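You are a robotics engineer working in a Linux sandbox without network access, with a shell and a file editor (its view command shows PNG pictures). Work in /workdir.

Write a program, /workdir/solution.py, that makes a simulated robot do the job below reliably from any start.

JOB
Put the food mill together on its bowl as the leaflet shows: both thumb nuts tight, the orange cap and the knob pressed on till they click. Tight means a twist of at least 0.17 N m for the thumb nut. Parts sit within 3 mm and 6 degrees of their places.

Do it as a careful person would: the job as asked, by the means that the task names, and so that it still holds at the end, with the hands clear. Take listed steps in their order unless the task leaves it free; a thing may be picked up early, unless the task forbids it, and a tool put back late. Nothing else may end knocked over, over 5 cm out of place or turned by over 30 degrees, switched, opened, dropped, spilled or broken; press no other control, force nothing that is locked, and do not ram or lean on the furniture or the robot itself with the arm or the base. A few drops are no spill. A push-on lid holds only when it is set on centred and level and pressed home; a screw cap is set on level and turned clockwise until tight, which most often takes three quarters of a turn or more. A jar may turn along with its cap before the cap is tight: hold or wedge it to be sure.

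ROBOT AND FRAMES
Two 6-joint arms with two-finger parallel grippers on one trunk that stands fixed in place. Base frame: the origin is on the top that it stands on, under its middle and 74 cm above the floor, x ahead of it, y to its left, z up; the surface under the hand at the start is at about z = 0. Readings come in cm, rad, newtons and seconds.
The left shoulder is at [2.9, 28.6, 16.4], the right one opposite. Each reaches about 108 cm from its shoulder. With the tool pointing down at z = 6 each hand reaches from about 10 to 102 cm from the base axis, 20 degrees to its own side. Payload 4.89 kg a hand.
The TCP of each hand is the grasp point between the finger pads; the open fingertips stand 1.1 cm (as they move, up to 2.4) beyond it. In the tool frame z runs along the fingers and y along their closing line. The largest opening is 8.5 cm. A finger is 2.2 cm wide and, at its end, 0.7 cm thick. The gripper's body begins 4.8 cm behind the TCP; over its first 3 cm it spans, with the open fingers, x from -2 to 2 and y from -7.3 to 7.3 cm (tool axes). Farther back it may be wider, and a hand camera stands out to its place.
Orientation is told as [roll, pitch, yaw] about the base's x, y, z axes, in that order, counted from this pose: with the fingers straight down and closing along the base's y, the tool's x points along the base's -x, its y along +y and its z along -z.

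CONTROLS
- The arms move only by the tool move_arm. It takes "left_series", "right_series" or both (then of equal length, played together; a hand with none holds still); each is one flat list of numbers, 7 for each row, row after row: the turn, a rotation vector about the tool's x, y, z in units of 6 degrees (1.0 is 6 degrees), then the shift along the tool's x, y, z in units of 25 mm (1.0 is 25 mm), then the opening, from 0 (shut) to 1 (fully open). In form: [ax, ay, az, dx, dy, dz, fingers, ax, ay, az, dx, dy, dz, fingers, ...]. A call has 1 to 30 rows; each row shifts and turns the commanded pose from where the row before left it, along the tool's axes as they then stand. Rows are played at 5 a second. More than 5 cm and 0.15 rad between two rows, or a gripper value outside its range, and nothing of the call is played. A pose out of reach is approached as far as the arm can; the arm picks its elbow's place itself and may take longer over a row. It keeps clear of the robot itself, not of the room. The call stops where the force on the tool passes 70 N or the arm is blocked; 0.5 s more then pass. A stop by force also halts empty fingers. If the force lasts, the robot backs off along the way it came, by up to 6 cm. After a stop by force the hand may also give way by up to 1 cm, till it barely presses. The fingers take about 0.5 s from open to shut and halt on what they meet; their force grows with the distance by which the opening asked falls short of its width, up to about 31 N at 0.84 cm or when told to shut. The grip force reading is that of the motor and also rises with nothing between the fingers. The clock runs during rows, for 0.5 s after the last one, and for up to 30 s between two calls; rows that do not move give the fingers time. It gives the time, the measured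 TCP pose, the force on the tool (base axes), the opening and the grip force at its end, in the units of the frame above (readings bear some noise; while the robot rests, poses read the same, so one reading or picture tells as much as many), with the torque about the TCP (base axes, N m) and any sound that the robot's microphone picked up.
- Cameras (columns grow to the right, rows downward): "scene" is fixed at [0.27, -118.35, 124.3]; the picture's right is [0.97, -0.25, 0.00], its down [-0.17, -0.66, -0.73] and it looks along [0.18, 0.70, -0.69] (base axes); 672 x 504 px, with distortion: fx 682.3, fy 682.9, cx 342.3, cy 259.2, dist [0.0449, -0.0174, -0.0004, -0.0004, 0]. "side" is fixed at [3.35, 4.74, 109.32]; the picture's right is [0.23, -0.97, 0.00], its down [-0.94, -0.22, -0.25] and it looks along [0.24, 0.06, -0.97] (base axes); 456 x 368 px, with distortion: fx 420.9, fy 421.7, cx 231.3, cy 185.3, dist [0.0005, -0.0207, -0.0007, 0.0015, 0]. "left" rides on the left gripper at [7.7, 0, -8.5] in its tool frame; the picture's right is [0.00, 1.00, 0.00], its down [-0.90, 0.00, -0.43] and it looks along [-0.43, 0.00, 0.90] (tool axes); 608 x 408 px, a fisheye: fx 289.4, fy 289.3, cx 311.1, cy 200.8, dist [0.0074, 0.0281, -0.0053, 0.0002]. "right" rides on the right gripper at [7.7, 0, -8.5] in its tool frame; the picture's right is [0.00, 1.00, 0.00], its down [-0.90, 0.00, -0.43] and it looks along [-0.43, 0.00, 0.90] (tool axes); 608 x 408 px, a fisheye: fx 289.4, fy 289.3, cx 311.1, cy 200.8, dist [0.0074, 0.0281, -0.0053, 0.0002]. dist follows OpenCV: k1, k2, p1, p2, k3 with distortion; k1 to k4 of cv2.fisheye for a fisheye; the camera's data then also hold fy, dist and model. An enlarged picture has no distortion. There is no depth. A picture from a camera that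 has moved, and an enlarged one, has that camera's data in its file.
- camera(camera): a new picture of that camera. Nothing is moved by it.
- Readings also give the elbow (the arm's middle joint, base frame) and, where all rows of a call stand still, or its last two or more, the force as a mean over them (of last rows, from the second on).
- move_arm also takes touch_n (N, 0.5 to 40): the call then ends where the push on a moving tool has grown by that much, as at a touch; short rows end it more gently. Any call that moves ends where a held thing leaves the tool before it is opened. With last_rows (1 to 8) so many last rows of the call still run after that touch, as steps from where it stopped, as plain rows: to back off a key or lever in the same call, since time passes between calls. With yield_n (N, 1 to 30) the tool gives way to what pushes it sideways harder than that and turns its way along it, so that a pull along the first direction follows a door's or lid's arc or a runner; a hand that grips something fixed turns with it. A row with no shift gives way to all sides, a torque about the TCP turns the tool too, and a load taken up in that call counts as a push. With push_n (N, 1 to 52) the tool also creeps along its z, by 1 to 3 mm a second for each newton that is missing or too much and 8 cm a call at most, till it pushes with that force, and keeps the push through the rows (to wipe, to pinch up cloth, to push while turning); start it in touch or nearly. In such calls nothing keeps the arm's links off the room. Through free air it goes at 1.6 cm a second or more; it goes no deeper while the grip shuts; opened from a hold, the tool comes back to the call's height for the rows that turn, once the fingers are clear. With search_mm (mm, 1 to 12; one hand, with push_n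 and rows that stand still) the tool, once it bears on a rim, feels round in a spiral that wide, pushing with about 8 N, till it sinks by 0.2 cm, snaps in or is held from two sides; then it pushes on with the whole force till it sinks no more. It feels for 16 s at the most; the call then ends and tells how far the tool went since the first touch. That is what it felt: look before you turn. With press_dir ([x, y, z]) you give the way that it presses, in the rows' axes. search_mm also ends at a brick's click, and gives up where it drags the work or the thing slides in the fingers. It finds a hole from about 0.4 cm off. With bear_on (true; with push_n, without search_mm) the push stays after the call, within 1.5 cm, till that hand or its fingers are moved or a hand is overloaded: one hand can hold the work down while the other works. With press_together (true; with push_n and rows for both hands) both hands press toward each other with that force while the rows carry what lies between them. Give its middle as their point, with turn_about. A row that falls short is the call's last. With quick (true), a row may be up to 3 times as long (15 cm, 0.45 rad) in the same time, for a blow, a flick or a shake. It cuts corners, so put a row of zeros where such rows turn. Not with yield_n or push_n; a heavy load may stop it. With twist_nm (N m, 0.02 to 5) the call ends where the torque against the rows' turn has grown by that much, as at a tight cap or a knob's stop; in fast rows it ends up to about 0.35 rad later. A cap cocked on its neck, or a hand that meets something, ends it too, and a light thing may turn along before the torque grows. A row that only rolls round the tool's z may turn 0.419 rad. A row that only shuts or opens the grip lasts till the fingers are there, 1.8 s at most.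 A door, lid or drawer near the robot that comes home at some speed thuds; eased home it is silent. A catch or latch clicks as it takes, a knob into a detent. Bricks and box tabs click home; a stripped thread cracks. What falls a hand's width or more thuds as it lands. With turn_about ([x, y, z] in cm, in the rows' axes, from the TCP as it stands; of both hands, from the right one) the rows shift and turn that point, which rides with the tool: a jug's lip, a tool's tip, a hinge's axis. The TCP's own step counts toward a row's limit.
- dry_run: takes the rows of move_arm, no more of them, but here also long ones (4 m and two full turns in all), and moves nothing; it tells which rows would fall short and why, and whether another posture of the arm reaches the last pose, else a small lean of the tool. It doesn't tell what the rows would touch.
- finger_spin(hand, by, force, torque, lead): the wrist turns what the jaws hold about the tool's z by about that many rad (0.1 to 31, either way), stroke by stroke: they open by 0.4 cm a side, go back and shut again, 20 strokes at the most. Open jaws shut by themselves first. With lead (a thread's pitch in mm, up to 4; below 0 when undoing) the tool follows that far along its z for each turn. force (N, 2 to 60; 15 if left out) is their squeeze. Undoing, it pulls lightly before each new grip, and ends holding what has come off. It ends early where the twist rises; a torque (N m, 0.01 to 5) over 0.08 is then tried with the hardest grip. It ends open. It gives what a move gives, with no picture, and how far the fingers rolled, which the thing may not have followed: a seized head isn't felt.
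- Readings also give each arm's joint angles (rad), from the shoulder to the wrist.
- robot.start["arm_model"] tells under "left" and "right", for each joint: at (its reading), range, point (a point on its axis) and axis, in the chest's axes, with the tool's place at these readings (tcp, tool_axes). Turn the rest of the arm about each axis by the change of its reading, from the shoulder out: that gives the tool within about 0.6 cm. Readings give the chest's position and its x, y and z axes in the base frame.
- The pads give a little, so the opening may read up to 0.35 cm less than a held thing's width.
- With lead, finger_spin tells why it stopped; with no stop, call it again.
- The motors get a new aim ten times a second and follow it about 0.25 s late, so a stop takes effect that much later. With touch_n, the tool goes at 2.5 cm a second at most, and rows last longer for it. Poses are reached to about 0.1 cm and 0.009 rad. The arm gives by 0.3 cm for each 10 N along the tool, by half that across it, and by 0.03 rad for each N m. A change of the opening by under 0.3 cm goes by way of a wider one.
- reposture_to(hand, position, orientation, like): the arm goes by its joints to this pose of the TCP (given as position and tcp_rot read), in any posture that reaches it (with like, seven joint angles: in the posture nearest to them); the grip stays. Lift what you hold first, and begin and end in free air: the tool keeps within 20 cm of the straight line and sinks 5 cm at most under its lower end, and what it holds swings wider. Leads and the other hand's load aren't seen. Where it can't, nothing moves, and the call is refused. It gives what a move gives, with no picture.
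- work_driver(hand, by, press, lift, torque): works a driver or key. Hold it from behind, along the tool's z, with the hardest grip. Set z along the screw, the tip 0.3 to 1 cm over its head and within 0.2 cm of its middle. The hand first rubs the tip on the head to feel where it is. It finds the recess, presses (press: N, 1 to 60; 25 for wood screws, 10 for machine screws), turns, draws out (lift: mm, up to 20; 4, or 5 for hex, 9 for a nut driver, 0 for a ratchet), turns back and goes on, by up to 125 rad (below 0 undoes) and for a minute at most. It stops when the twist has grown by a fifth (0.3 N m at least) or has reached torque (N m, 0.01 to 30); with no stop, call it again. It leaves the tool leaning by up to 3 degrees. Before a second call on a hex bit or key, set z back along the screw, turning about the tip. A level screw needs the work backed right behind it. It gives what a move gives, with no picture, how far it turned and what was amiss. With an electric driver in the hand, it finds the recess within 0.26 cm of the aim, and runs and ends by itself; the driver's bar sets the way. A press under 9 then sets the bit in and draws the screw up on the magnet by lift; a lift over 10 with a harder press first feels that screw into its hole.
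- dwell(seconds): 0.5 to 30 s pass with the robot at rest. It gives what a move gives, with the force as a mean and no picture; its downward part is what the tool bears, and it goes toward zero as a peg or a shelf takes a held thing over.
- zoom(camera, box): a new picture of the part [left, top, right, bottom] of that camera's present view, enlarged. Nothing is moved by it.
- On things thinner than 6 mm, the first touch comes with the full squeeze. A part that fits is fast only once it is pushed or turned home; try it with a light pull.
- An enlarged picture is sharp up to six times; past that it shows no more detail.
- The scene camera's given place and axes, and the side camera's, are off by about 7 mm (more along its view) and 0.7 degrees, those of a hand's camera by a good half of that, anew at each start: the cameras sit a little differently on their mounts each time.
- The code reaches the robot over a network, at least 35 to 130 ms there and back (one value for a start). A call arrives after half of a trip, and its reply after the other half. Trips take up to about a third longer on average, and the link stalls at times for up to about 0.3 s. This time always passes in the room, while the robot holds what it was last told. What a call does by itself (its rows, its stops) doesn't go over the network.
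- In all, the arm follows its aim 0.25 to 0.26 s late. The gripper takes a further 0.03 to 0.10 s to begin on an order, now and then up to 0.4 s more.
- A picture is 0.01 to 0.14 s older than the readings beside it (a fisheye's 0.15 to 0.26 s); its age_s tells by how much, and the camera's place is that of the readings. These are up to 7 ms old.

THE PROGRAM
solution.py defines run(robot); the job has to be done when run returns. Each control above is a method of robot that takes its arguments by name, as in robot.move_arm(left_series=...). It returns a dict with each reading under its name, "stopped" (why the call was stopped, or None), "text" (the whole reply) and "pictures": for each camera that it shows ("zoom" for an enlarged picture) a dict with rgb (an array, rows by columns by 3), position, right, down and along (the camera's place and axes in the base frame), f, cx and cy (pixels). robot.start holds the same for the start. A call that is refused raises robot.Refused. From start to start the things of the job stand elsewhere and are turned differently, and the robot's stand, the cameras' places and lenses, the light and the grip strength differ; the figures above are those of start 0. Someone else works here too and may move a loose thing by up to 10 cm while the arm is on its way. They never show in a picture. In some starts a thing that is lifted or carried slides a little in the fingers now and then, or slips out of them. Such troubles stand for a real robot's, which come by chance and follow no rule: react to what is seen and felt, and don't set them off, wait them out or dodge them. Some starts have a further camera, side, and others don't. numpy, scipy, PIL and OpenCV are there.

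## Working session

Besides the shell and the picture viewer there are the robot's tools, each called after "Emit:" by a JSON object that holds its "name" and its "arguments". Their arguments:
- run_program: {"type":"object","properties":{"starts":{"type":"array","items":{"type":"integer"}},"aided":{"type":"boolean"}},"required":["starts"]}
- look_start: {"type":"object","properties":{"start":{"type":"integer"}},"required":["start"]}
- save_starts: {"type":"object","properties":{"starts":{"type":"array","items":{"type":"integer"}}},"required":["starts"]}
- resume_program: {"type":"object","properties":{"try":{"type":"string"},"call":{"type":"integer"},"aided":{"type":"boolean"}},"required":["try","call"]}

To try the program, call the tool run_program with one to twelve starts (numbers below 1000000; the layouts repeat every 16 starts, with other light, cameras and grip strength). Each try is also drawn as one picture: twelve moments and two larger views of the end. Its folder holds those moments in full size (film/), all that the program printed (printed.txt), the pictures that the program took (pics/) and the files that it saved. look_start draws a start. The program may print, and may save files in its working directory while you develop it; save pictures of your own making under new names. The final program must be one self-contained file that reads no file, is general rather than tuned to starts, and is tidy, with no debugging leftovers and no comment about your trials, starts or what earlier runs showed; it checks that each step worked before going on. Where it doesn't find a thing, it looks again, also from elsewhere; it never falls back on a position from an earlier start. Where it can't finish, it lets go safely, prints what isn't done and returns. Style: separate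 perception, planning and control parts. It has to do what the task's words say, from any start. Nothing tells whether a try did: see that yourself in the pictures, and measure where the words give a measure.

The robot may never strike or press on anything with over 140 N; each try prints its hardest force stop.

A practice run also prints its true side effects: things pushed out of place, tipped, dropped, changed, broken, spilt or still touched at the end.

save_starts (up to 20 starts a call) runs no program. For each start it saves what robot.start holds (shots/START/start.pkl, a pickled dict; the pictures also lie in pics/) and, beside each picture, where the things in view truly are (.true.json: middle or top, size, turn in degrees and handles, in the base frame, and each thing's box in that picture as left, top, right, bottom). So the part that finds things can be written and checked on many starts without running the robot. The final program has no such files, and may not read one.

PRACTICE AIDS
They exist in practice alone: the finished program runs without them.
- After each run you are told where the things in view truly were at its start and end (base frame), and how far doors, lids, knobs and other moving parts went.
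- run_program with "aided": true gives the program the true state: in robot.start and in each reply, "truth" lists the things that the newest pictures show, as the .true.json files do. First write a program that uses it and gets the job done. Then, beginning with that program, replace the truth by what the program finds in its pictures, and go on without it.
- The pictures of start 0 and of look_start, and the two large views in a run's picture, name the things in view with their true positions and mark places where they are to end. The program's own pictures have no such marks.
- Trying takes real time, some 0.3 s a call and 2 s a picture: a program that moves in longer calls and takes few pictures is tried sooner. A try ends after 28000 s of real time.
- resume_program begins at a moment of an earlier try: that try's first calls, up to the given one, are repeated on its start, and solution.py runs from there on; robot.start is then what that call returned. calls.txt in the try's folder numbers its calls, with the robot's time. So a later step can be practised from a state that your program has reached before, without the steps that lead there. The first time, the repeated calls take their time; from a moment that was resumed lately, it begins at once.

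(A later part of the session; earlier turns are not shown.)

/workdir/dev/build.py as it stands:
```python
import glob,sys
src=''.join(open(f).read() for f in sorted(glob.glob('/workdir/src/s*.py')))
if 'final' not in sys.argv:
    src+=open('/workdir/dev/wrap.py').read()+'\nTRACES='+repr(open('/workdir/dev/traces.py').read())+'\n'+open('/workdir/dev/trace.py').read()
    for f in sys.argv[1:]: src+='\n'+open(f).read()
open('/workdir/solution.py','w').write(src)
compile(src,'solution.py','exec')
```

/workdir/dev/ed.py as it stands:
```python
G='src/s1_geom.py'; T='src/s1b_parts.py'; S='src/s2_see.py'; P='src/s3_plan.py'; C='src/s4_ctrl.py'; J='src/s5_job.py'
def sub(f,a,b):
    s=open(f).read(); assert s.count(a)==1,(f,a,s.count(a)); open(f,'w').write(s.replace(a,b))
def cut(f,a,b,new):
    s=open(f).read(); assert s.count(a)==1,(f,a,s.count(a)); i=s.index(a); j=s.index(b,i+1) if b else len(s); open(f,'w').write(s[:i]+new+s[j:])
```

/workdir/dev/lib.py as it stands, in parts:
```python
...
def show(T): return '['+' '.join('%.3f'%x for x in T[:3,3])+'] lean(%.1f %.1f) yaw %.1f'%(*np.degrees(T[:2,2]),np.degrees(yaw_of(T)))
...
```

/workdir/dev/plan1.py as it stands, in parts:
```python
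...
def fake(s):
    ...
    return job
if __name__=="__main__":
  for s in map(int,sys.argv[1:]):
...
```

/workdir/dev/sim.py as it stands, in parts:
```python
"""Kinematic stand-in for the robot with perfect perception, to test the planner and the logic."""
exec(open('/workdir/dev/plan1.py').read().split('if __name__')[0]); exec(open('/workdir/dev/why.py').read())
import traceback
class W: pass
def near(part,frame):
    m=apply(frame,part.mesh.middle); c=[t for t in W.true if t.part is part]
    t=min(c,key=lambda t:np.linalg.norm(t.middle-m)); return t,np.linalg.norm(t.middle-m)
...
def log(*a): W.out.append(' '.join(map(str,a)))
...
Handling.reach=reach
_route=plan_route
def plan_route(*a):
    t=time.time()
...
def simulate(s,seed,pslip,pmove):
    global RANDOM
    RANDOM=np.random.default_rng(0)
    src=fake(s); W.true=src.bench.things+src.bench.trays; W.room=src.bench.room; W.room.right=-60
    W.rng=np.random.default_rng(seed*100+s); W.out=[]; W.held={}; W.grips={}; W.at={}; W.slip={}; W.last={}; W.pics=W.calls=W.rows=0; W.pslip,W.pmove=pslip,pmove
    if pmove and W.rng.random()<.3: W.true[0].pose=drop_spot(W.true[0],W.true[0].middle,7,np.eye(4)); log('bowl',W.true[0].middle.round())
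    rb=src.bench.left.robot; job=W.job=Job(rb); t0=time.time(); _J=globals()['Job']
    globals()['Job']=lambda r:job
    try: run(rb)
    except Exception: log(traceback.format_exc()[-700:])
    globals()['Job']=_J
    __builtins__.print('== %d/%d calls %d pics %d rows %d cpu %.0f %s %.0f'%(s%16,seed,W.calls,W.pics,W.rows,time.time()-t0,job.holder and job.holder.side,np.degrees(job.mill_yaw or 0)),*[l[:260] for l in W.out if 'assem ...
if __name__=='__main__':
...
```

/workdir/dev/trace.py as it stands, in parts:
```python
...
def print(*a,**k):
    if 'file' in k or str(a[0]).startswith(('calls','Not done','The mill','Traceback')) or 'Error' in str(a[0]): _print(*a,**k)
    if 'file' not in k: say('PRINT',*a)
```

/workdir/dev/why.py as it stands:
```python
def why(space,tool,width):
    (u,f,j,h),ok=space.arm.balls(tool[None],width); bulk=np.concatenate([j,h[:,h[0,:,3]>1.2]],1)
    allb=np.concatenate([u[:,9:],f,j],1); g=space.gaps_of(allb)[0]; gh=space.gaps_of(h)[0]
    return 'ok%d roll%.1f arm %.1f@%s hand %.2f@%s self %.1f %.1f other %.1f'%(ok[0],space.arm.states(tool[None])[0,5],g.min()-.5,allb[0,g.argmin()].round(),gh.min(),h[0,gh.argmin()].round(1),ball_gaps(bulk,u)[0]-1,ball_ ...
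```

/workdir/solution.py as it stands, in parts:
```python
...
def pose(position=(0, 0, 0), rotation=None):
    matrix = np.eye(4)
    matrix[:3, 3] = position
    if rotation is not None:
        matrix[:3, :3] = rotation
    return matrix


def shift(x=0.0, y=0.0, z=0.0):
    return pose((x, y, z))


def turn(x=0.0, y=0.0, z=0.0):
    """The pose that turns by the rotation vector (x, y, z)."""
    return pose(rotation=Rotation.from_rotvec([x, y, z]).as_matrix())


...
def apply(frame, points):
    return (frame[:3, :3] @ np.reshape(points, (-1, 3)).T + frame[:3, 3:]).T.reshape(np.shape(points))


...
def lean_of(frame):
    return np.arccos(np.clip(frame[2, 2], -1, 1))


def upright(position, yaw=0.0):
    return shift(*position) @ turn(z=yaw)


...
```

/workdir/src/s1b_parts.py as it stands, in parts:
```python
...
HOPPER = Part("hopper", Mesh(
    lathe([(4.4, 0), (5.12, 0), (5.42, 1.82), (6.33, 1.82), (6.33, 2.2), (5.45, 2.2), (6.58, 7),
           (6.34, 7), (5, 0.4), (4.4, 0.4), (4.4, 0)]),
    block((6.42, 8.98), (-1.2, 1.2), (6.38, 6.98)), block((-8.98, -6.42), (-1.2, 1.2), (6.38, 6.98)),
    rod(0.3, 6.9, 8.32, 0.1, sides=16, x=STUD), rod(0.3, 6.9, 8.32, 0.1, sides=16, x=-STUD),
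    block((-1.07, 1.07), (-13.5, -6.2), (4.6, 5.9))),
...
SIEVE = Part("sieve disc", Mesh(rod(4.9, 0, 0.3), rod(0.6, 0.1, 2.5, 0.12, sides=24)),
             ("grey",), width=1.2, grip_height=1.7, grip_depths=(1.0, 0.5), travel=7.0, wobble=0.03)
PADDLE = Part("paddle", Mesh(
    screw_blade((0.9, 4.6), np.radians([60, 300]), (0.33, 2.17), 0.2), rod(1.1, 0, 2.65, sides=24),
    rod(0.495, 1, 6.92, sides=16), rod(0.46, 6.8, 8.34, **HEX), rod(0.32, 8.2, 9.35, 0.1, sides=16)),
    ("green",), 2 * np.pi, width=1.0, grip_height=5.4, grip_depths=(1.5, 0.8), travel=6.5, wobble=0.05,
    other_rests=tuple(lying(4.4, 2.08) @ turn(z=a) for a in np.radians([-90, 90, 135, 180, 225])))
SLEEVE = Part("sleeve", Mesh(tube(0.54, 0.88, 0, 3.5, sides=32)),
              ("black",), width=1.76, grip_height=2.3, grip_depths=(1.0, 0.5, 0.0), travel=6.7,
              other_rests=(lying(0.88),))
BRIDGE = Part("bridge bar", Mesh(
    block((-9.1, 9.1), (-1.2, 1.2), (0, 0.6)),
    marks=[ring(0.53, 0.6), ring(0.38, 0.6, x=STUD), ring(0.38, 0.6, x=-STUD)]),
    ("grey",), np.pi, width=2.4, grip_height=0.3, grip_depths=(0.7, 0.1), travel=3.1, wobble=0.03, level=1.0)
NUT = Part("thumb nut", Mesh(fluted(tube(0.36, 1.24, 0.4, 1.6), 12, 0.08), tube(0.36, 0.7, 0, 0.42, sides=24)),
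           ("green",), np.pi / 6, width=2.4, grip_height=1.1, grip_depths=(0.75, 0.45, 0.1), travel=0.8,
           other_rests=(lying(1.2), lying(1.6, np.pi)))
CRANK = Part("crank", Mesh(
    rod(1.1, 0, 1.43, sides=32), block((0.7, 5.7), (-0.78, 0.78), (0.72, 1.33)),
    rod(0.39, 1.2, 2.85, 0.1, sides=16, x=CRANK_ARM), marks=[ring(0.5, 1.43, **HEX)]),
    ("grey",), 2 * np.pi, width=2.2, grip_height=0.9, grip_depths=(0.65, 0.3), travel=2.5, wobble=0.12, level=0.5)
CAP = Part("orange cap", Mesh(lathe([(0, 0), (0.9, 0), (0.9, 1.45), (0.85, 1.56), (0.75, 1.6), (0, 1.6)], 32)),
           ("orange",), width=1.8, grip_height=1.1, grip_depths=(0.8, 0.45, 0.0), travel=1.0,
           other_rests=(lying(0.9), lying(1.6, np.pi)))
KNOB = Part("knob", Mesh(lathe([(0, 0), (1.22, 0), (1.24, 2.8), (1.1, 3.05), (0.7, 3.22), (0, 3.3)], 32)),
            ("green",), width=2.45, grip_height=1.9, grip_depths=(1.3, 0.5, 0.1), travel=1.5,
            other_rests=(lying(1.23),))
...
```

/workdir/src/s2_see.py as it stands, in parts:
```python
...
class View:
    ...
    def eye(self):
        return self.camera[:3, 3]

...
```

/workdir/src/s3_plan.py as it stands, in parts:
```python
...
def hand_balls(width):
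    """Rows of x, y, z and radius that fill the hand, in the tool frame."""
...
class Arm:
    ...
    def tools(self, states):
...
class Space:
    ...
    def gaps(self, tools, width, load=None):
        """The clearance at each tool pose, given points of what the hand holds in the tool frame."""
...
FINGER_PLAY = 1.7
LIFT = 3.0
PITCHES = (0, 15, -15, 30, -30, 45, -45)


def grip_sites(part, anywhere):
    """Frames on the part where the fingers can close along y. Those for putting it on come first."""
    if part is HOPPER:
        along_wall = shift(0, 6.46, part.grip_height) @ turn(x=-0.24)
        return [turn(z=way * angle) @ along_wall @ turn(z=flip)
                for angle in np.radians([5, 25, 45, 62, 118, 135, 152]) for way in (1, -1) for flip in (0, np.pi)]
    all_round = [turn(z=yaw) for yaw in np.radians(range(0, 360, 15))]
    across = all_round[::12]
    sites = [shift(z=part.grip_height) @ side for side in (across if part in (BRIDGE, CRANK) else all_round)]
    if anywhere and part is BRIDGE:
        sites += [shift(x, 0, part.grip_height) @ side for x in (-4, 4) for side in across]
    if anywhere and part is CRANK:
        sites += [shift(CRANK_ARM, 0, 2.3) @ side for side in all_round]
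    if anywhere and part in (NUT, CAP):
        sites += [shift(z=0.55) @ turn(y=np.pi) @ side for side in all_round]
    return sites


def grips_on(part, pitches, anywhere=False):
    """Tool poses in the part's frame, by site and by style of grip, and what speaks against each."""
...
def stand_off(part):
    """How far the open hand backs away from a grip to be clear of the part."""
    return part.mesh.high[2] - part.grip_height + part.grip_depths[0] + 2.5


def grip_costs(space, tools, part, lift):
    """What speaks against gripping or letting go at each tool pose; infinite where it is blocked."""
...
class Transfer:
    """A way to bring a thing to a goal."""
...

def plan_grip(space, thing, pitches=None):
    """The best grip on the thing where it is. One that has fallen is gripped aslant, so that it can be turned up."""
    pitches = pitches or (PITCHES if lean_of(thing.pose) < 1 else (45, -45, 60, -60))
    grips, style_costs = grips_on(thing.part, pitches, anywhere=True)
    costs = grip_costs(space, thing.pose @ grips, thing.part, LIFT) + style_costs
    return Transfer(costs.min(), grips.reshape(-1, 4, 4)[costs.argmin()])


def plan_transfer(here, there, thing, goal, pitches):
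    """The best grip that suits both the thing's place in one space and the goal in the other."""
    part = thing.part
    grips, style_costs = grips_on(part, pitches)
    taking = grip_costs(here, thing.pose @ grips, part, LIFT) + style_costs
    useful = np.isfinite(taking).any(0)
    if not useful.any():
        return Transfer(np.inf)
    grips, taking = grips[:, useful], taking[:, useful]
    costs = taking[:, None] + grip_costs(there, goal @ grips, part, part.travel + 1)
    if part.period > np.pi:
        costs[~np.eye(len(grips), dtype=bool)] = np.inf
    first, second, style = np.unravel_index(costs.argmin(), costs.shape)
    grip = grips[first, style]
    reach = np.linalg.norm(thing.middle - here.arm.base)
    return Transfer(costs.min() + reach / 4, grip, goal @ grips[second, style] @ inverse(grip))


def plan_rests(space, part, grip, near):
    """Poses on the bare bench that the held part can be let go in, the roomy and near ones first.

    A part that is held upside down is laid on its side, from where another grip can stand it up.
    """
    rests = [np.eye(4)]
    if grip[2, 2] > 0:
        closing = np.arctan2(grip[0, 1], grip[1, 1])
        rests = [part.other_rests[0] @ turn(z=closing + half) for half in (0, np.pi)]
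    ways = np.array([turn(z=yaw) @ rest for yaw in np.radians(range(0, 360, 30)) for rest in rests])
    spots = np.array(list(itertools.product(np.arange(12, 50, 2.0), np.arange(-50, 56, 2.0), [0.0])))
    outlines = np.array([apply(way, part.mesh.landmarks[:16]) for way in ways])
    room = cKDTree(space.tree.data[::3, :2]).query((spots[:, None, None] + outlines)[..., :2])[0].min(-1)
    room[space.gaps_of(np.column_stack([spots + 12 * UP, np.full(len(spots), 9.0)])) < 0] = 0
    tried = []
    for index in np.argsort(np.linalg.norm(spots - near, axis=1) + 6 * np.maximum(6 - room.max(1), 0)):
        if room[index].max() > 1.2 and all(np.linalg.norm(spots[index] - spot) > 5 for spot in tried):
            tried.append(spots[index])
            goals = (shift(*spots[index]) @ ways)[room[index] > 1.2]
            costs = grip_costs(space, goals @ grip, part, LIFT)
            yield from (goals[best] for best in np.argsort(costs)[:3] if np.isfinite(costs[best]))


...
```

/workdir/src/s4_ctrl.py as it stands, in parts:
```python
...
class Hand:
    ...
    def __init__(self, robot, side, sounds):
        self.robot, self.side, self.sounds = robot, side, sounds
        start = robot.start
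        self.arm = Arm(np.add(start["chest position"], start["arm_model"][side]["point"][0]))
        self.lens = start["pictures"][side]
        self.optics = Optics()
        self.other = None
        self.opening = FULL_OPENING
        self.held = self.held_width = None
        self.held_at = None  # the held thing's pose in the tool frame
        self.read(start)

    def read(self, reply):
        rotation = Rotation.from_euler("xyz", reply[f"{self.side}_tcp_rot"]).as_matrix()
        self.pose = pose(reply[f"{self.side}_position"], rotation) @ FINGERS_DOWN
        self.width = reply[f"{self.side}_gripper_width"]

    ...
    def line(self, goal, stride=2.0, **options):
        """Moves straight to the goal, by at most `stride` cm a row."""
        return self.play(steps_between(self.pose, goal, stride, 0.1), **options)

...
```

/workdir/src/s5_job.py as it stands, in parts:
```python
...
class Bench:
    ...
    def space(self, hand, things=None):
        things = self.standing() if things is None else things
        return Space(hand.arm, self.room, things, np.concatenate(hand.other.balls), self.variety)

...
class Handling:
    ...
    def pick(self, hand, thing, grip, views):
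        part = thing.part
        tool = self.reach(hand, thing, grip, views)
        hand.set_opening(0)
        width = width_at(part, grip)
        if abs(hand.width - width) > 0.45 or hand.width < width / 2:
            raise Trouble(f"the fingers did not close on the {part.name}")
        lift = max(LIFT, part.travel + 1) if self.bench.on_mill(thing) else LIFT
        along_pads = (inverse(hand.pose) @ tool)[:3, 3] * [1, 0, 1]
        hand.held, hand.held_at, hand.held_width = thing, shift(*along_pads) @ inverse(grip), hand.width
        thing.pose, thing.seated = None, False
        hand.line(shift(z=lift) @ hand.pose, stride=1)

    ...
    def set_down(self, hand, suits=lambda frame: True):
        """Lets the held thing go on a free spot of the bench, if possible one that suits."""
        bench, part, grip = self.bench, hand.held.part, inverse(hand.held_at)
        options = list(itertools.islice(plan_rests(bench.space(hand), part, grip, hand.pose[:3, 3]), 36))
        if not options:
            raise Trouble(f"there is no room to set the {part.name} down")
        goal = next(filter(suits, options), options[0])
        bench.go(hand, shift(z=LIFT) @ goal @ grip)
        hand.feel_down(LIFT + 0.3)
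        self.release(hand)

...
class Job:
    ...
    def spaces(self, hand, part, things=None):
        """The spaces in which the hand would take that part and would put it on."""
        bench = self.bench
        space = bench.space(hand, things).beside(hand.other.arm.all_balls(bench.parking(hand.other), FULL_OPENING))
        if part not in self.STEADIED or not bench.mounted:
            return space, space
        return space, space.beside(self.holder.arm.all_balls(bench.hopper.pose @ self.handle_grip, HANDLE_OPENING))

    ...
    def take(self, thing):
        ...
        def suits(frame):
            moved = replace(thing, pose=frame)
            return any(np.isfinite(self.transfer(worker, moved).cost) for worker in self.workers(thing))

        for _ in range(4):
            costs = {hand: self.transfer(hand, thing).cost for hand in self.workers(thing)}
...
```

```bash
J=/tmp/bash_jobs.1000/8ce553420608; ls $J; cat $J/rc 2>/dev/null; cat /tmp/a.txt /tmp/b.txt; cat $J/stderr
```

```text
pid
rc
stderr
stdout
waiter
0
== 0/1 calls 391 pics 110 rows 1508 cpu 68 left 180
  bowl [32. 10.  4.]
  moved sieve disc
  HIT -0.6 ['reach', 'reach', 'line'] left ok1 roll-0.1 arm 2.5@[ 5. 28. 31.  5.] hand -0.60@[35.3 26.9  2.9  0.6] self 15.2 11.3 other 34.6
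  P: sieve disc: the fingers did not close on the sieve disc
  slip sieve disc 0
  P: sieve disc: the sieve disc slipped out of the fingers
  slow route 11
  slow route 4
  slip thumb nut 1
  P: thumb nut: the thumb nut slipped out of the fingers
  P: thumb nut: there is no room to set the thumb nut down
  P: thumb nut: there is no room to set the thumb nut down
  P: thumb nut: there is no room to set the thumb nut down
  P: thumb nut: there is no room to set the thumb nut down
  P: Not done: thumb nut, thumb nut, crank, orange cap, knob.
== 1/1 calls 553 pics 152 rows 2111 cpu 31 left 160
  moved thumb nut
  P: thumb nut: the fingers did not close on the thumb nut
  moved knob
  P: knob: the fingers did not close on the knob
  
== 2/1 calls 451 pics 119 rows 1791 cpu 59 right 0
  moved paddle
  P: paddle: the fingers did not close on the paddle
  slip thumb nut 1
  P: thumb nut: the thumb nut slipped out of the fingers
  P: thumb nut: it cannot be gripped
  P: thumb nut: there is no room to set the thumb nut down
  P: thumb nut: there is no room to set the thumb nut down
  P: thumb nut: there is no room to set the thumb nut down
  P: thumb nut: there is no room to set the thumb nut down
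  P: thumb nut: there is no room to set the thumb nut down
  P: Stopped: gave up on the thumb nut.
  P: While letting go: there is no room to set the thumb nut down.
  P: While letting go: there is no room to set the thumb nut down.
  P: While letting go: there is no room to set the thumb nut down.
  P: Not done: thumb nut, thumb nut, crank, orange cap, knob.
== 3/1 calls 593 pics 165 rows 2152 cpu 43 left 160
  moved knob
  P: knob: the fingers did not close on the knob
  moved knob
  P: knob: the fingers did not close on the knob
  moved knob
  P: knob: the fingers did not close on the knob
  
== 4/1 calls 433 pics 142 rows 1579 cpu 56 right 0
  bowl [23. 11.  4.]
  moved paddle
  slow route 4
  P: paddle: the fingers did not close on the paddle
  moved bridge bar
  P: bridge bar: the fingers did not close on the bridge bar
  P: bridge bar: it cannot be gripped
  P: bridge bar: it cannot be gripped
  P: bridge bar: it cannot be gripped
  P: bridge bar: it cannot be gripped
  P: bridge bar: it cannot be gripped
  P: bridge bar: it cannot be gripped
  P: Stopped: gave up on the bridge bar.
  P: Not done: bridge bar, thumb nut, thumb nut, crank, orange cap, knob.
  
== 5/1 calls 540 pics 151 rows 1958 cpu 33 left 160
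  moved bridge bar
  P: bridge bar: the fingers did not close on the bridge bar
  P: bridge bar: it cannot be gripped
  
== 6/1 calls 357 pics 98 rows 1392 cpu 36 left 160
  moved bridge bar
  P: bridge bar: the fingers did not close on the bridge bar
  slip thumb nut 0
  P: thumb nut: the thumb nut slipped out of the fingers
  P: thumb nut: there is no room to set the thumb nut down
  P: thumb nut: there is no room to set the thumb nut down
  P: thumb nut: there is no room to set the thumb nut down
  P: thumb nut: there is no room to set the thumb nut down
  P: thumb nut: there is no room to set the thumb nut down
  P: thumb nut: there is no room to set the thumb nut down
  P: Stopped: gave up on the thumb nut.
  P: While letting go: there is no room to set the thumb nut down.
  P: While letting go: there is no room to set the thumb nut down.
  P: While letting go: there is no room to set the thumb nut down.
  P: Not done: thumb nut, thumb nut, crank, orange cap, knob.
== 7/1 calls 441 pics 143 rows 1581 cpu 37 left 180
  slip hopper 0
  P: hopper: the hopper slipped out of the fingers
  moved hopper
  slip bridge bar 0
  P: bridge bar: the bridge bar slipped out of the fingers
  P: bridge bar: it cannot be gripped
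  P: bridge bar: it cannot be gripped
  P: bridge bar: it cannot be gripped
  P: bridge bar: it cannot be gripped
  P: bridge bar: it cannot be gripped
  P: bridge bar: it cannot be gripped
  P: Stopped: gave up on the bridge bar.
  P: Not done: bridge bar, thumb nut, thumb nut, crank, orange cap, knob.
  
== 8/1 calls 331 pics 110 rows 1195 cpu 39 right 0
  moved paddle
  P: paddle: the fingers did not close on the paddle
  slip paddle 4
  P: paddle: the paddle slipped out of the fingers
  P: paddle: it cannot be gripped
  P: paddle: it cannot be gripped
  P: paddle: it cannot be gripped
  P: paddle: it cannot be gripped
  P: paddle: it cannot be gripped
  P: Stopped: gave up on the paddle.
  P: Not done: paddle, sleeve, bridge bar, thumb nut, thumb nut, crank, orange cap, knob.
  
== 9/1 calls 436 pics 140 rows 1515 cpu 50 right 20
  moved hopper
  moved sieve disc
  P: sieve disc: the fingers did not close on the sieve disc
  moved sieve disc
  HIT -0.2 ['reach', 'reach', 'line'] left ok1 roll0.5 arm 2.5@[ 2. 28. 30.  5.] hand -0.24@[29.8 33.1  3.2  0.6] self 3.6 8.1 other 27.7
  HIT -0.4 ['reach', 'reach', 'line'] left ok1 roll0.5 arm 2.5@[ 3. 28. 30.  5.] hand -0.45@[29.8 33.1  2.2  0.6] self 3.0 8.1 other 28.3
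  P: sieve disc: the fingers did not close on the sieve disc
  moved paddle
  P: paddle: the fingers did not close on the paddle
  moved paddle
  P: paddle: the fingers did not close on the paddle
  slip paddle 3
  P: paddle: the paddle slipped out of the fingers
  P: paddle: it cannot be gripped
  P: Not done: paddle, sleeve, bridge bar, thumb nut, thumb nut, crank, orange cap
== 10/1 calls 433 pics 123 rows 1721 cpu 103 left 250
  bowl [18. 10.  4.]
  HIT -0.4 ['line_up', 'go', 'follow'] left ok1 roll-0.2 arm 2.5@[-2. 26. 26.  5.] hand 3.00@[27.8 30.7 15.9  0.4] self 4.2 12.4 other 21.6
  slip sieve disc 0
  P: sieve disc: the sieve disc slipped out of the fingers
  slip sieve disc 0
  P: sieve disc: the sieve disc slipped out of the fingers
  slow route 5
  moved sleeve
  P: sleeve: the fingers did not close on the sleeve
  slow route 9
  route: there is no clear way for the arm ['put_on', 'make_way', 'park'] ok1 roll-1.7 arm 2.5@[-6. 50. 30.  5.] hand 2.43@[ 2.8 13.  12.   0.4] self 5.4 1.3 other 10.0 -> ok1 roll0.4 arm 2.5@[ 2. 25. 26.  5.] hand 3.00@[27.8 39.9 28.4  0.4] self 13.8 8.3 other 
  slow route 26
  slow route 8
  slip thumb nut 1
  P: Not done: thumb nut, thumb nut, crank, orange cap, knob.
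== 11/1 calls 449 pics 144 rows 1544 cpu 46 left 160
  slow route 6
  moved sleeve
  P: sleeve: the fingers did not close on the sleeve
  moved bridge bar
  P: bridge bar: the fingers did not close on the bridge bar
  slow route 8
  slip bridge bar 0
  P: bridge bar: the bridge bar slipped out of the fingers
  moved bridge bar
  P: bridge bar: the fingers did not close on the bridge bar
  P: bridge bar: it cannot be gripped
  P: bridge bar: it cannot be gripped
  P: bridge bar: it cannot be gripped
  P: bridge bar: it cannot be gripped
  P: Not done: bridge bar, thumb nut, thumb nut, crank, orange cap, knob.
== 12/1 calls 815 pics 219 rows 3156 cpu 78 right 0
  HIT -0.5 ['run', 'get_bearings', 'line'] left ok1 roll-0.0 arm 2.5@[ 2. 28. 30.  5.] hand -0.50@[50.1 27.2 41.5  3.2] self 25.1 10.8 other 17.5
  moved sleeve
  P: sleeve: the fingers did not close on the sleeve
  moved thumb nut
  P: thumb nut: the fingers did not close on the thumb nut
  moved thumb nut
  P: thumb nut: the fingers did not close on the thumb nut
  moved thumb nut
  P: thumb nut: the fingers did not close on the thumb nut
  slip thumb nut 1
  P: thumb nut: the thumb nut slipped out of the fingers
  moved orange cap
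  P: orange cap: the fingers did not close on the orange cap
  
== 13/1 calls 568 pics 154 rows 2308 cpu 176 left 250
  slip sleeve 1
  P: sleeve: the sleeve slipped out of the fingers
  P: sleeve: it cannot be gripped
  slow route 8
  slow route 21
  slow route 8
  slow route 13
  slow route 8
  route: there is no clear way for the arm ['put_on', 'make_way', 'park'] ok1 roll-1.6 arm 2.5@[-7. 48. 31.  5.] hand 2.44@[ 5.9 16.3 11.9  0.4] self 5.3 1.8 other 6.5 -> ok1 roll0.4 arm 2.5@[ 2. 25. 26.  5.] hand 3.00@[27.8 39.9 28.4  0.4] self 13.9 8.3 other 6
  slow route 22
  slow route 8
  slow route 8
  slow route 22
  
== 14/1 calls 595 pics 165 rows 2215 cpu 107 left 180
  slip hopper 0
  P: hopper: the hopper slipped out of the fingers
  moved sieve disc
  P: sieve disc: the fingers did not close on the sieve disc
  slip sieve disc 0
  P: sieve disc: the sieve disc slipped out of the fingers
  slow route 4
  
== 15/1 calls 634 pics 178 rows 2362 cpu 83 left 160
  slip hopper 0
  P: hopper: the hopper slipped out of the fingers
  moved sleeve
  P: sleeve: the fingers did not close on the sleeve
  moved sleeve
  P: sleeve: the fingers did not close on the sleeve
  moved thumb nut
  P: thumb nut: the fingers did not close on the thumb nut
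  

real	11m23.327s
user	16m55.342s
sys	0m25.318s
```

```bash
cd /workdir; cat > dev/q.py <<'EOF'
exec(open('dev/ed.py').read())
cut(P,"def plan_grip(space, thing, pitches=None):","def plan_transfer(",'''def clears_bench(tools, part):
    """Whether the hand could let go of the part at these poses over a bare bench."""
    balls = hand_balls(part.width + FINGER_PLAY)
    heights = tools[..., 2, :3] @ balls[:, :3].T + tools[..., 2, 3:] - balls[:, 3]
    return (heights.min(-1) > 0.13) & (tools[..., 2, 2] < -0.45)


def plan_grip(space, thing, pitches=None):
    """The best grip on the thing where it is. One that has fallen is gripped aslant, so that it can be stood up."""
    pitches = pitches or (PITCHES if lean_of(thing.pose) < 1 else (45, -45, 60, -60, 90, -90, 115, -115))
    grips, style_costs = grips_on(thing.part, pitches, anywhere=True)
    costs = grip_costs(space, thing.pose @ grips, thing.part, LIFT) + style_costs
    costs += AWKWARD * ~clears_bench(grips, thing.part)
    return Transfer(costs.min(), grips.reshape(-1, 4, 4)[costs.argmin()])


''')
sub(P,"LIFT = 3.0\n","LIFT = 3.0\nAWKWARD = 200  # the cost of a grip in which a part cannot be stood on the bench\n")
cut(P,"def plan_rests(space, part, grip, near):","    ways = np.array([turn(z=yaw)",'''def plan_rests(space, part, grip, taken, near):
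    """Poses on the bare bench that the held part can be let go in, the roomy and near ones first.

    It is stood up if the grip allows. If not, it is laid on its side, or else put as it was when it was taken.
    """
    closing = np.arctan2(grip[0, 1], grip[1, 1])
    on_side = [rest @ turn(z=closing + half) for rest in part.other_rests[:1] for half in (0, np.pi)]
    as_taken = shift(*-taken[:2, 3], -apply(taken, part.mesh.cloud)[:, 2].min()) @ taken
    choices = [np.eye(4), *(() if part is PADDLE else on_side)]
    rests = [rest for rest in choices if clears_bench(rest @ grip, part)][:1] or [as_taken]
''')
sub(P,"ways = np.array([turn(z=yaw) @ rest for yaw in np.radians(range(0, 360, 30)) for rest in rests])","ways = np.array([turn(z=yaw) @ rest for yaw in np.radians(range(0, 360, 30))])")
sub(P,"rests = [rest for rest in choices if clears_bench(rest @ grip, part)][:1] or [as_taken]","rest = next((rest for rest in choices if clears_bench(rest @ grip, part)), as_taken)")
sub(C,"        self.held_at = None  # the held thing's pose in the tool frame\n","        self.held_at = None  # the held thing's pose in the tool frame\n        self.taken = None  # its pose before it was picked up\n")
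sub(J,"        thing.pose, thing.seated = None, False\n        hand.line(shift(z=lift)","        hand.taken, thing.pose, thing.seated = thing.pose, None, False\n        hand.line(shift(z=lift)")
sub(J,"plan_rests(bench.space(hand), part, grip, hand.pose[:3, 3]), 36))","plan_rests(bench.space(hand), part, grip, hand.taken, hand.pose[:3, 3]), 36))")
sub(J,"""            moved = replace(thing, pose=frame)
            return any(""","""            moved = replace(thing, pose=frame)
            if lean_of(frame) > 1:
                return any(plan_grip(self.spaces(hand, HOPPER)[0], moved).cost < AWKWARD for hand in bench.hands)
            return any(""")
EOF
python3 dev/q.py
cat >> dev/sim.py <<'EOF'
EOF
python3 - <<'EOF'
s=open('/workdir/dev/sim.py').read()
s=s.replace("_route=plan_route\n","""_pg=plan_grip
def plan_grip(space,thing,pitches=None):
    r=_pg(space,thing,pitches)
    if os.environ.get('V') and not np.isfinite(r.cost):
        g,_=grips_on(thing.part,pitches or (PITCHES if lean_of(thing.pose)<1 else (45,-45,60,-60,90,-90,115,-115)),True); tl=(thing.pose@g).reshape(-1,4,4)
        gp=np.min([space.gaps(tl@shift(z=-k),thing.part.width+FINGER_PLAY) for k in (0,stand_off(thing.part))],0); k=gp.argmax()
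        log('nogrip',show(thing.pose),'%.2f'%gp[k],why(space,tl[k],thing.part.width+FINGER_PLAY))
    return r
_route=plan_route
""").replace("import traceback","import traceback,os")
open('/workdir/dev/sim.py','w').write(s)
EOF
python3 dev/build.py; export OMP_NUM_THREADS=1; grep -n "def show" dev/lib.py dev/why.py | head -3; time (V=1 python3 dev/sim.py 1 .15 .15 36 32 34 40 > /tmp/a.txt 2>&1 & V=1 python3 dev/sim.py 1 .15 .15 39 38 41 > /tmp/b.txt 2>&1; wait); cat /tmp/a.txt /tmp/b.txt
```

```text
dev/lib.py:16:def show(T): return '['+' '.join('%.3f'%x for x in T[:3,3])+'] lean(%.1f %.1f) yaw %.1f'%(*np.degrees(T[:2,2]),np.degrees(yaw_of(T)))
== 4/1 calls 431 pics 142 rows 1596 cpu 58 right -20
  bowl [23. 11.  4.]
  moved paddle
  P: paddle: the fingers did not close on the paddle
  slow route 4
  moved bridge bar
  P: bridge bar: the fingers did not close on the bridge bar
  nogrip [29.869 -13.819 0.238] lean(0.0 0.0) yaw -90.1 -0.28 ok1 roll0.6 arm 2.5@[-1. 28. 29.  5.] hand -0.28@[ 27.2 -13.3   1.7   0.6] self 25.7 7.7 other 8.8
  nogrip [29.869 -13.819 0.238] lean(0.0 0.0) yaw -90.1 -0.28 ok1 roll2.1 arm 2.5@[ -0. -30.  31.   5.] hand -0.28@[ 27.2 -13.3   1.7   0.6] self 11.5 9.9 other 26.3
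  nogrip [29.802 -13.792 0.378] lean(0.0 0.0) yaw -90.1 -0.16 ok1 roll0.6 arm 2.5@[-1. 28. 29.  5.] hand -0.16@[ 27.4 -13.8   1.1   0.4] self 25.7 7.7 other 8.7
  P: bridge bar: it cannot be gripped
  nogrip [29.857 -13.940 0.369] lean(0.0 0.0) yaw -90.1 -0.28 ok1 roll-2.4 arm 2.5@[-0. 29. 30.  5.] hand -0.28@[27.4 -9.8  1.1  0.4] self 21.3 11.7 other 10.3
  nogrip [29.857 -13.940 0.369] lean(0.0 0.0) yaw -90.1 -0.28 ok1 roll-0.8 arm 2.5@[ -1. -30.  30.   5.] hand -0.28@[27.4 -9.8  1.1  0.4] self 18.2 5.1 other 24.0
  nogrip [29.784 -13.786 0.413] lean(0.0 0.0) yaw -90.1 -0.22 ok1 roll0.6 arm 2.5@[-1. 28. 28.  5.] hand -0.22@[ 27.3 -17.8   1.2   0.4] self 25.6 7.8 other 6.3
  P: bridge bar: it cannot be gripped
  P: Not done: bridge bar, thumb nut, thumb nut, crank, orange cap, knob.
== 0/1 calls 730 pics 207 rows 2690 cpu 89 left 180
  bowl [32. 10.  4.]
  nogrip [35.545 24.798 0.382] lean(0.0 0.0) yaw -90.0 0.04 ok1 roll-0.3 arm 1.3@[11. -7. 44.  6.] hand 0.24@[36.3 27.8 13.6  4.6] self 25.1 8.1 other 1.6
  moved sieve disc
  HIT -0.6 ['reach', 'reach', 'line'] left ok1 roll-0.1 arm 2.5@[ 5. 28. 31.  5.] hand -0.60@[35.3 26.9  2.9  0.6] self 15.2 11.3 other 34.6
  P: sieve disc: the fingers did not close on the sieve disc
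  slip sieve disc 0
  P: sieve disc: the sieve disc slipped out of the fingers
  slow route 11
  slow route 4
  slip thumb nut 1
  P: thumb nut: the thumb nut slipped out of the fingers
  HIT -3.0 ['put_on', 'screw_tight', 'line'] right ok0 roll3.0 arm 2.5@[ -4. -32.  30.   5.] hand 1.52@[22.4 11.3 16.   0.4] self 25.3 11.0 other 2.6
  P: knob: the knob does not sit in its place
  P: knob: the fingers did not close on the knob
  P: The mill is assembled.
== 2/1 calls 638 pics 171 rows 2508 cpu 74 right 0
  nogrip [35.668 32.563 0.626] lean(0.0 0.0) yaw -89.0 -0.05 ok1 roll-1.9 arm 2.5@[  4. -24.  25.   5.] hand 0.02@[48.1 25.7  4.5  3.4] self 25.2 17.0 other 14.2
  moved paddle
  P: paddle: the fingers did not close on the paddle
  slip thumb nut 1
  P: thumb nut: the thumb nut slipped out of the fingers
  slow route 7
  moved knob
  P: knob: the fingers did not close on the knob
  
== 8/1 calls 331 pics 110 rows 1195 cpu 41 right 0
  nogrip [28.653 32.527 0.238] lean(0.0 0.0) yaw -93.0 -0.37 ok1 roll-1.8 arm 2.5@[  3. -25.  26.   5.] hand -0.37@[31.8 25.   8.7  2.6] self 25.4 16.7 other 9.1
  nogrip [28.653 32.527 0.238] lean(0.0 0.0) yaw -93.0 0.27 ok1 roll-1.5 arm 0.6@[10. -8. 46.  6.] hand 0.27@[38.1 26.4 10.9  3.4] self 25.4 11.6 other 0.8
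  moved paddle
  P: paddle: the fingers did not close on the paddle
  slip paddle 4
  P: paddle: the paddle slipped out of the fingers
  nogrip [37.400 3.612 4.393] lean(28.5 41.1) yaw 55.3 -0.53 ok1 roll-0.7 arm 2.4@[44. 20.  9.  5.] hand -0.53@[41.7  6.7  2.8  0.6] self 16.6 18.1 other 39.0
  nogrip [37.400 3.612 4.393] lean(28.5 41.1) yaw 55.3 -1.70 ok1 roll2.9 arm -1.1@[38. 10. 15.  5.] hand -1.70@[34.7 11.1  9.   2.6] self 25.6 8.4 other 13.3
  nogrip [37.175 3.735 4.433] lean(28.5 41.1) yaw 55.3 -0.58 ok1 roll-0.7 arm 2.4@[44. 20.  9.  5.] hand -0.58@[41.9  7.2  2.   0.6] self 16.5 18.1 other 39.0
  P: paddle: it cannot be gripped
  nogrip [37.269 3.814 4.530] lean(28.5 41.1) yaw 55.3 -0.45 ok1 roll-0.7 arm 2.5@[12. 28. 29.  5.] hand -0.45@[42.   7.2  2.1  0.6] self 16.5 18.1 other 39.1
  nogrip [37.269 3.814 4.530] lean(28.5 41.1) yaw 55.3 -2.12 ok1 roll2.9 arm -1.2@[38. 10. 16.  5.] hand -2.12@[34.6 11.3  9.1  2.6] self 25.6 8.4 other 13.0
  nogrip [37.173 3.771 4.302] lean(28.5 41.1) yaw 55.3 -0.32 ok1 roll-0.7 arm 2.5@[12. 28. 29.  5.] hand -0.32@[41.5  6.8  2.7  0.6] self 16.4 18.1 other 39.0
  P: paddle: it cannot be gripped
  P: Not done: paddle, sleeve, bridge bar, thumb nut, thumb nut, crank, orange cap
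== 7/1 calls 441 pics 143 rows 1581 cpu 39 left 180
  slip hopper 0
  P: hopper: the hopper slipped out of the fingers
  moved hopper
  slip bridge bar 0
  P: bridge bar: the bridge bar slipped out of the fingers
  nogrip [21.147 -2.770 -0.040] lean(0.0 0.0) yaw -29.7 -0.36 ok1 roll-0.2 arm 2.5@[ 2. 26. 28.  5.] hand -0.36@[26.6 -3.1  0.   0.4] self 25.1 13.2 other 13.5
  nogrip [21.147 -2.770 -0.040] lean(0.0 0.0) yaw -29.7 -0.36 ok1 roll0.7 arm 2.5@[  5. -28.  30.   5.] hand -0.36@[26.6 -3.1  0.   0.4] self 17.8 16.2 other 25.7
  nogrip [21.058 -2.804 0.026] lean(0.0 0.0) yaw -29.7 -0.29 ok1 roll-0.2 arm 2.5@[ 2. 26. 28.  5.] hand -0.29@[26.5 -3.1  0.1  0.4] self 25.1 13.2 other 13.4
  P: bridge bar: it cannot be gripped
  nogrip [21.322 -2.888 -0.037] lean(0.0 0.0) yaw -29.7 -0.36 ok1 roll-0.2 arm 2.5@[ 2. 26. 27.  5.] hand -0.36@[26.8 -3.2  0.   0.4] self 25.1 13.2 other 13.5
  nogrip [21.322 -2.888 -0.037] lean(0.0 0.0) yaw -29.7 -0.36 ok1 roll0.7 arm 2.5@[  5. -28.  30.   5.] hand -0.36@[26.8 -3.2  0.   0.4] self 17.9 16.2 other 25.8
  nogrip [21.119 -2.782 -0.006] lean(0.0 0.0) yaw -29.7 -0.32 ok1 roll-0.2 arm 2.5@[ 2. 26. 28.  5.] hand -0.32@[26.6 -3.1  0.1  0.4] self 25.1 13.2 other 13.5
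  P: bridge bar: it cannot be gripped
  nogrip [20.928 -2.745 0.117] lean(0.0 0.0) yaw -29.7 -0.20 ok1 roll-0.2 arm 2.5@[ 2. 26. 28.  5.] hand -0.20@[26.4 -3.1  0.2  0.4] self 25.1 13.2 other 13.3
  P: Not done: bridge bar, thumb nut, thumb nut, crank, orange cap, knob.
== 6/1 calls 357 pics 98 rows 1392 cpu 35 left 160
  moved bridge bar
  P: bridge bar: the fingers did not close on the bridge bar
  slip thumb nut 0
  P: thumb nut: the thumb nut slipped out of the fingers
  P: thumb nut: there is no room to set the thumb nut down
  P: thumb nut: there is no room to set the thumb nut down
  P: thumb nut: there is no room to set the thumb nut down
  P: thumb nut: there is no room to set the thumb nut down
  P: thumb nut: there is no room to set the thumb nut down
  P: thumb nut: there is no room to set the thumb nut down
  P: Stopped: gave up on the thumb nut.
  P: While letting go: there is no room to set the thumb nut down.
  P: While letting go: there is no room to set the thumb nut down.
  P: While letting go: there is no room to set the thumb nut down.
  P: Not done: thumb nut, thumb nut, crank, orange cap, knob.
== 9/1 calls 1305 pics 359 rows 5008 cpu 116 right 20
  nogrip [22.971 25.094 0.378] lean(0.0 0.0) yaw -90.0 -1.76 ok1 roll-2.8 arm 0.1@[38.  9. 31.  4.] hand -0.17@[30.8 24.3  8.4  2.6] self 25.3 14.5 other 1.3
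  nogrip [22.971 25.094 0.378] lean(0.0 0.0) yaw -90.0 -0.39 ok1 roll-1.7 arm 1.2@[29. 21. 15.  5.] hand 0.16@[22.4 23.3  1.2  0.4] self 25.5 14.7 other 1.2
  nogrip [22.971 25.094 0.378] lean(0.0 0.0) yaw -90.0 -0.40 ok1 roll-1.7 arm 1.4@[30. 21. 15.  5.] hand 0.50@[24.8 18.7 10.3  2.6] self 25.5 14.7 other 1.4
  nogrip [22.971 25.094 0.378] lean(0.0 0.0) yaw -90.0 -0.32 ok1 roll-1.7 arm 1.3@[29. 21. 15.  5.] hand 0.16@[22.4 23.3  1.2  0.4] self 25.5 14.7 other 1.2
  nogrip [22.971 25.094 0.378] lean(0.0 0.0) yaw -90.0 -0.39 ok1 roll-1.7 arm 1.2@[29. 21. 15.  5.] hand 0.16@[22.4 23.3  1.2  0.4] self 25.5 14.7 other 1.2
  moved hopper
  moved sieve disc
  P: sieve disc: the fingers did not close on the sieve disc
  moved sieve disc
  HIT -0.2 ['reach', 'reach', 'line'] left ok1 roll-0.0 arm 2.5@[ 2. 28. 30.  5.] hand -0.21@[29.7 33.1  3.2  0.6] self 3.0 10.6 other 27.7
  HIT -0.4 ['reach', 'reach', 'line'] left ok1 roll-0.0 arm 2.5@[ 3. 28. 30.  5.] hand -0.41@[29.7 33.1  2.2  0.6] self 3.0 10.6 other 28.3
  P: sieve disc: the fingers did not close on the sieve disc
  moved paddle
  P: paddle: the fingers did not close on the paddle
  P: Not done: crank, orange cap, knob.
real	4m24.633s
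user	7m14.686s
sys	0m15.768s
```

```bash
cd /workdir; cat > dev/q.py <<'EOF'
exec(open('dev/ed.py').read())
sub(J if 0 else P,"for x in (-4, 4) for side in across]","for x in (-7.5, -4, 4, 7.5) for side in across]")
EOF
python3 dev/q.py; python3 dev/build.py
cat > dev/q.py <<'EOF'
exec(open('/workdir/dev/plan1.py').read().split('if __name__')[0]); exec(open('/workdir/dev/why.py').read())
job=fake(40); b=job.bench
for t in b.things+b.trays: t.pose=None
for part in (PADDLE,NUT,CAP,KNOB,SLEEVE,BRIDGE,CRANK,SIEVE):
  t=[t for t in b.things if t.part is part][0]
  for k,rest in enumerate([np.eye(4),*part.other_rests]):
    out=[]
    for yaw in range(0,360,60):
        t.pose=upright((30,-10,0),np.radians(yaw))@rest
        rs=[plan_grip(b.space(h),t) for h in b.hands]; r=min(rs,key=lambda r:r.cost); h=b.hands[[x is r for x in rs].index(True)]
        taken=t.pose; t.pose=None
        n=len(list(itertools.islice(plan_rests(b.space(h),part,r.grip,taken,np.array([30,-10,0])),6))) if np.isfinite(r.cost) else -1
        out.append('%.0f/p%.0f/%d'%(r.cost,np.degrees(np.arccos(-r.grip[2,2])),n))
    print(part.name,k,'low %.2f'%apply(rest,part.mesh.cloud)[:,2].min(),*out,flush=True)
EOF
export OMP_NUM_THREADS=1; time python3 dev/q.py
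```

```text
paddle 0 low 0.00 0/p0/6 0/p0/6 0/p0/6 0/pnan/6 0/p0/6 0/p0/6
paddle 1 low -0.33 inf/p45/-1 49/p60/6 261/p90/6 263/p90/6 inf/p45/-1 47/p60/6
paddle 2 low -0.51 265/p115/6 49/p60/6 261/p90/6 263/p90/6 265/p115/6 47/p60/6
paddle 3 low -0.39 263/p115/6 49/p60/6 261/p90/6 263/p90/6 263/p115/6 47/p60/6
paddle 4 low -0.34 261/p115/6 49/p60/6 260/p115/6 262/p115/6 262/p115/6 47/p60/6
paddle 5 low -0.35 inf/p45/-1 49/p60/6 261/p90/6 263/p90/6 inf/p45/-1 47/p60/6
thumb nut 0 low 0.00 0/p0/6 0/p0/6 0/p0/6 0/pnan/6 0/p0/6 0/p0/6
thumb nut 1 low -0.04 247/p90/6 43/p45/6 39/p45/6 45/p45/6 242/p60/6 41/p45/6
thumb nut 2 low -0.00 285/p135/6 285/p135/6 285/p135/6 285/p135/6 285/p135/6 285/p135/6
orange cap 0 low 0.00 0/p0/6 0/p0/6 0/p0/6 0/pnan/6 0/p0/6 0/p0/6
orange cap 1 low 0.00 251/p90/6 58/p45/6 54/p45/6 62/p45/6 251/p90/6 56/p45/6
orange cap 2 low -0.00 286/p135/6 286/p135/6 286/p135/6 286/p135/6 286/p135/6 286/p135/6
knob 0 low 0.00 0/p0/6 0/p0/6 0/p0/6 0/pnan/6 0/p0/6 0/p0/6
knob 1 low -0.00 262/p90/6 43/p45/6 39/p45/6 49/p60/6 69/p60/6 41/p45/6
sleeve 0 low 0.00 0/p0/6 0/p0/6 0/p0/6 0/pnan/6 0/p0/6 0/p0/6
sleeve 1 low 0.00 262/p90/6 59/p45/6 55/p45/6 67/p60/6 261/p90/6 57/p45/6
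bridge bar 0 low 0.00 17/p0/6 16/p0/6 15/p0/6 17/p0/6 16/p0/6 15/p0/6
crank 0 low 0.00 2/p0/6 1/p0/6 0/p0/6 2/p0/6 1/p0/6 0/p0/6
sieve disc 0 low 0.00 0/p0/6 0/p0/6 0/p0/6 0/pnan/6 0/p0/6 0/p0/6/workdir/dev/q.py:13: RuntimeWarning: invalid value encountered in arccos
  out.append('%.0f/p%.0f/%d'%(r.cost,np.degrees(np.arccos(-r.grip[2,2])),n))

real	0m58.031s
user	0m52.542s
sys	0m5.442s
```

```bash
cd /workdir; sed -i 's/lying(4.4, 2.08)/lying(4.75, 2.08)/' src/s1b_parts.py; python3 dev/build.py
python3 - <<'EOF'
s=open('/workdir/dev/sim.py').read()
s=s.replace("_route=plan_route\n","""_pr=plan_rests
def plan_rests(space,part,grip,taken,near):
    if os.environ.get('V'): log('rests',part.name,show(grip),show(taken),clears_bench(grip,part),near.round(),why(space,shift(30,-20,0)@grip,part.width+FINGER_PLAY))
    return _pr(space,part,grip,taken,near)
_route=plan_route
""",1).replace("[:14],W.out[-1][:80] if len(W.out)>14","[:NL],W.out[-1][:80] if len(W.out)>NL").replace("import traceback,os","import traceback,os\nNL=int(os.environ.get('NL',14))").replace("if os.environ.get('V') and not","if os.environ.get('V')=='2' and not")
open('/workdir/dev/sim.py','w').write(s)
EOF
export OMP_NUM_THREADS=1; time (V=1 NL=8 python3 dev/sim.py 1 .15 .15 38 > /tmp/a.txt 2>&1 & V=1 NL=50 python3 dev/sim.py 1 .15 .15 41 > /tmp/b.txt 2>&1; wait); cat /tmp/a.txt; tail -n +12 /tmp/b.txt
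```

```text
== 6/1 calls 357 pics 98 rows 1392 cpu 36 left 160
  moved bridge bar
  P: bridge bar: the fingers did not close on the bridge bar
  rests thumb nut [-0.450 0.000 2.690] lean(14.8 -0.0) yaw -0.0 [25.911 8.119 -0.067] lean(0.0 0.0) yaw -58.0 True [26.  9.  6.] ok1 roll-2.7 arm 2.5@[ -0. -30.  31.   5.] hand 0.10@[ 29.2 -22.4   0.8   0.4] self 2.6 10.9 other 33.4
  slip thumb nut 0
  P: thumb nut: the thumb nut slipped out of the fingers
  rests thumb nut [-0.000 -0.814 2.416] lean(0.0 28.6) yaw -90.0 [29.545 12.314 -0.067] lean(0.0 0.0) yaw -106.7 False [29. 13.  5.] ok1 roll-2.7 arm -1.7@[ 8.  6. 44.  6.] hand -0.56@[ 27.3 -20.7   1.2   0.6] self 25.1 8.0 other -2.1
  P: thumb nut: there is no room to set the thumb nut down
  rests thumb nut [-0.000 -0.814 2.416] lean(0.0 28.6) yaw -90.0 [29.545 12.314 -0.067] lean(0.0 0.0) yaw -106.7 False [29. 13.  5.] ok1 roll-2.7 arm -1.7@[ 8.  6. 44.  6.] hand -0.56@[ 27.3 -20.7   1.2   0.6] self 25.1 8.0 other -2.1
  P: Not done: thumb nut, thumb nut, crank, orange cap, knob.
  moved paddle
  P: paddle: the fingers did not close on the paddle
  rests paddle [0.423 0.244 6.212] lean(-24.8 -14.3) yaw 30.0 [17.577 -39.165 -0.059] lean(0.0 0.0) yaw -8.9 True [ 18. -39.   9.] ok0 roll3.0 arm -1.0@[ 39. -31.  32.   5.] hand 2.64@[ 31.  -21.4   4.1   0.4] self 19.6 10.4 other 33.4
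  HIT -0.8 ['set_down', 'go', 'follow'] right ok1 roll2.6 arm 2.5@[  2. -27.  28.   5.] hand 3.00@[ 16.8 -40.4   7.8   0.4] self 1.3 6.9 other 22.0
  moved thumb nut
  HIT -0.6 ['reach', 'reach', 'line'] right ok1 roll0.7 arm 2.5@[  2. -29.  31.   5.] hand -0.57@[ 35.2 -15.8   2.    0.6] self 11.3 11.8 other 33.3
  P: thumb nut: the fingers did not close on the thumb nut
  moved thumb nut
  P: thumb nut: the fingers did not close on the thumb nut
  rests crank [-0.437 0.000 2.551] lean(14.8 -0.0) yaw -0.0 [30.577 -35.157 0.107] lean(-6.9 -0.9) yaw -173.0 True [ 31. -35.   6.] ok1 roll-2.7 arm 2.5@[ -0. -30.  31.   5.] hand -0.23@[ 29.3 -22.3   0.6   0.4] self 2.5 10.9 other 33.5
  moved crank
  HIT -0.5 ['reach', 'reach', 'line'] left ok1 roll1.1 arm 2.3@[12.  7. 44.  6.] hand -0.52@[ 28.2 -35.9   1.4   0.6] self 25.9 12.5 other 5.7
  P: crank: the fingers did not close on the crank
  rests crank [-0.453 0.000 2.567] lean(14.8 -0.0) yaw -0.0 [27.378 -36.041 0.054] lean(0.0 0.0) yaw -153.6 True [ 28. -36.   6.] ok1 roll-2.7 arm 2.5@[ -0. -30.  31.   5.] hand -0.16@[ 29.2 -17.7   0.6   0.4] self 2.5 10.9 other 33.5
  slip knob 0
  P: knob: the knob slipped out of the fingers
  slow route 7
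  
real	1m35.984s
user	2m8.032s
sys	0m4.142s
```

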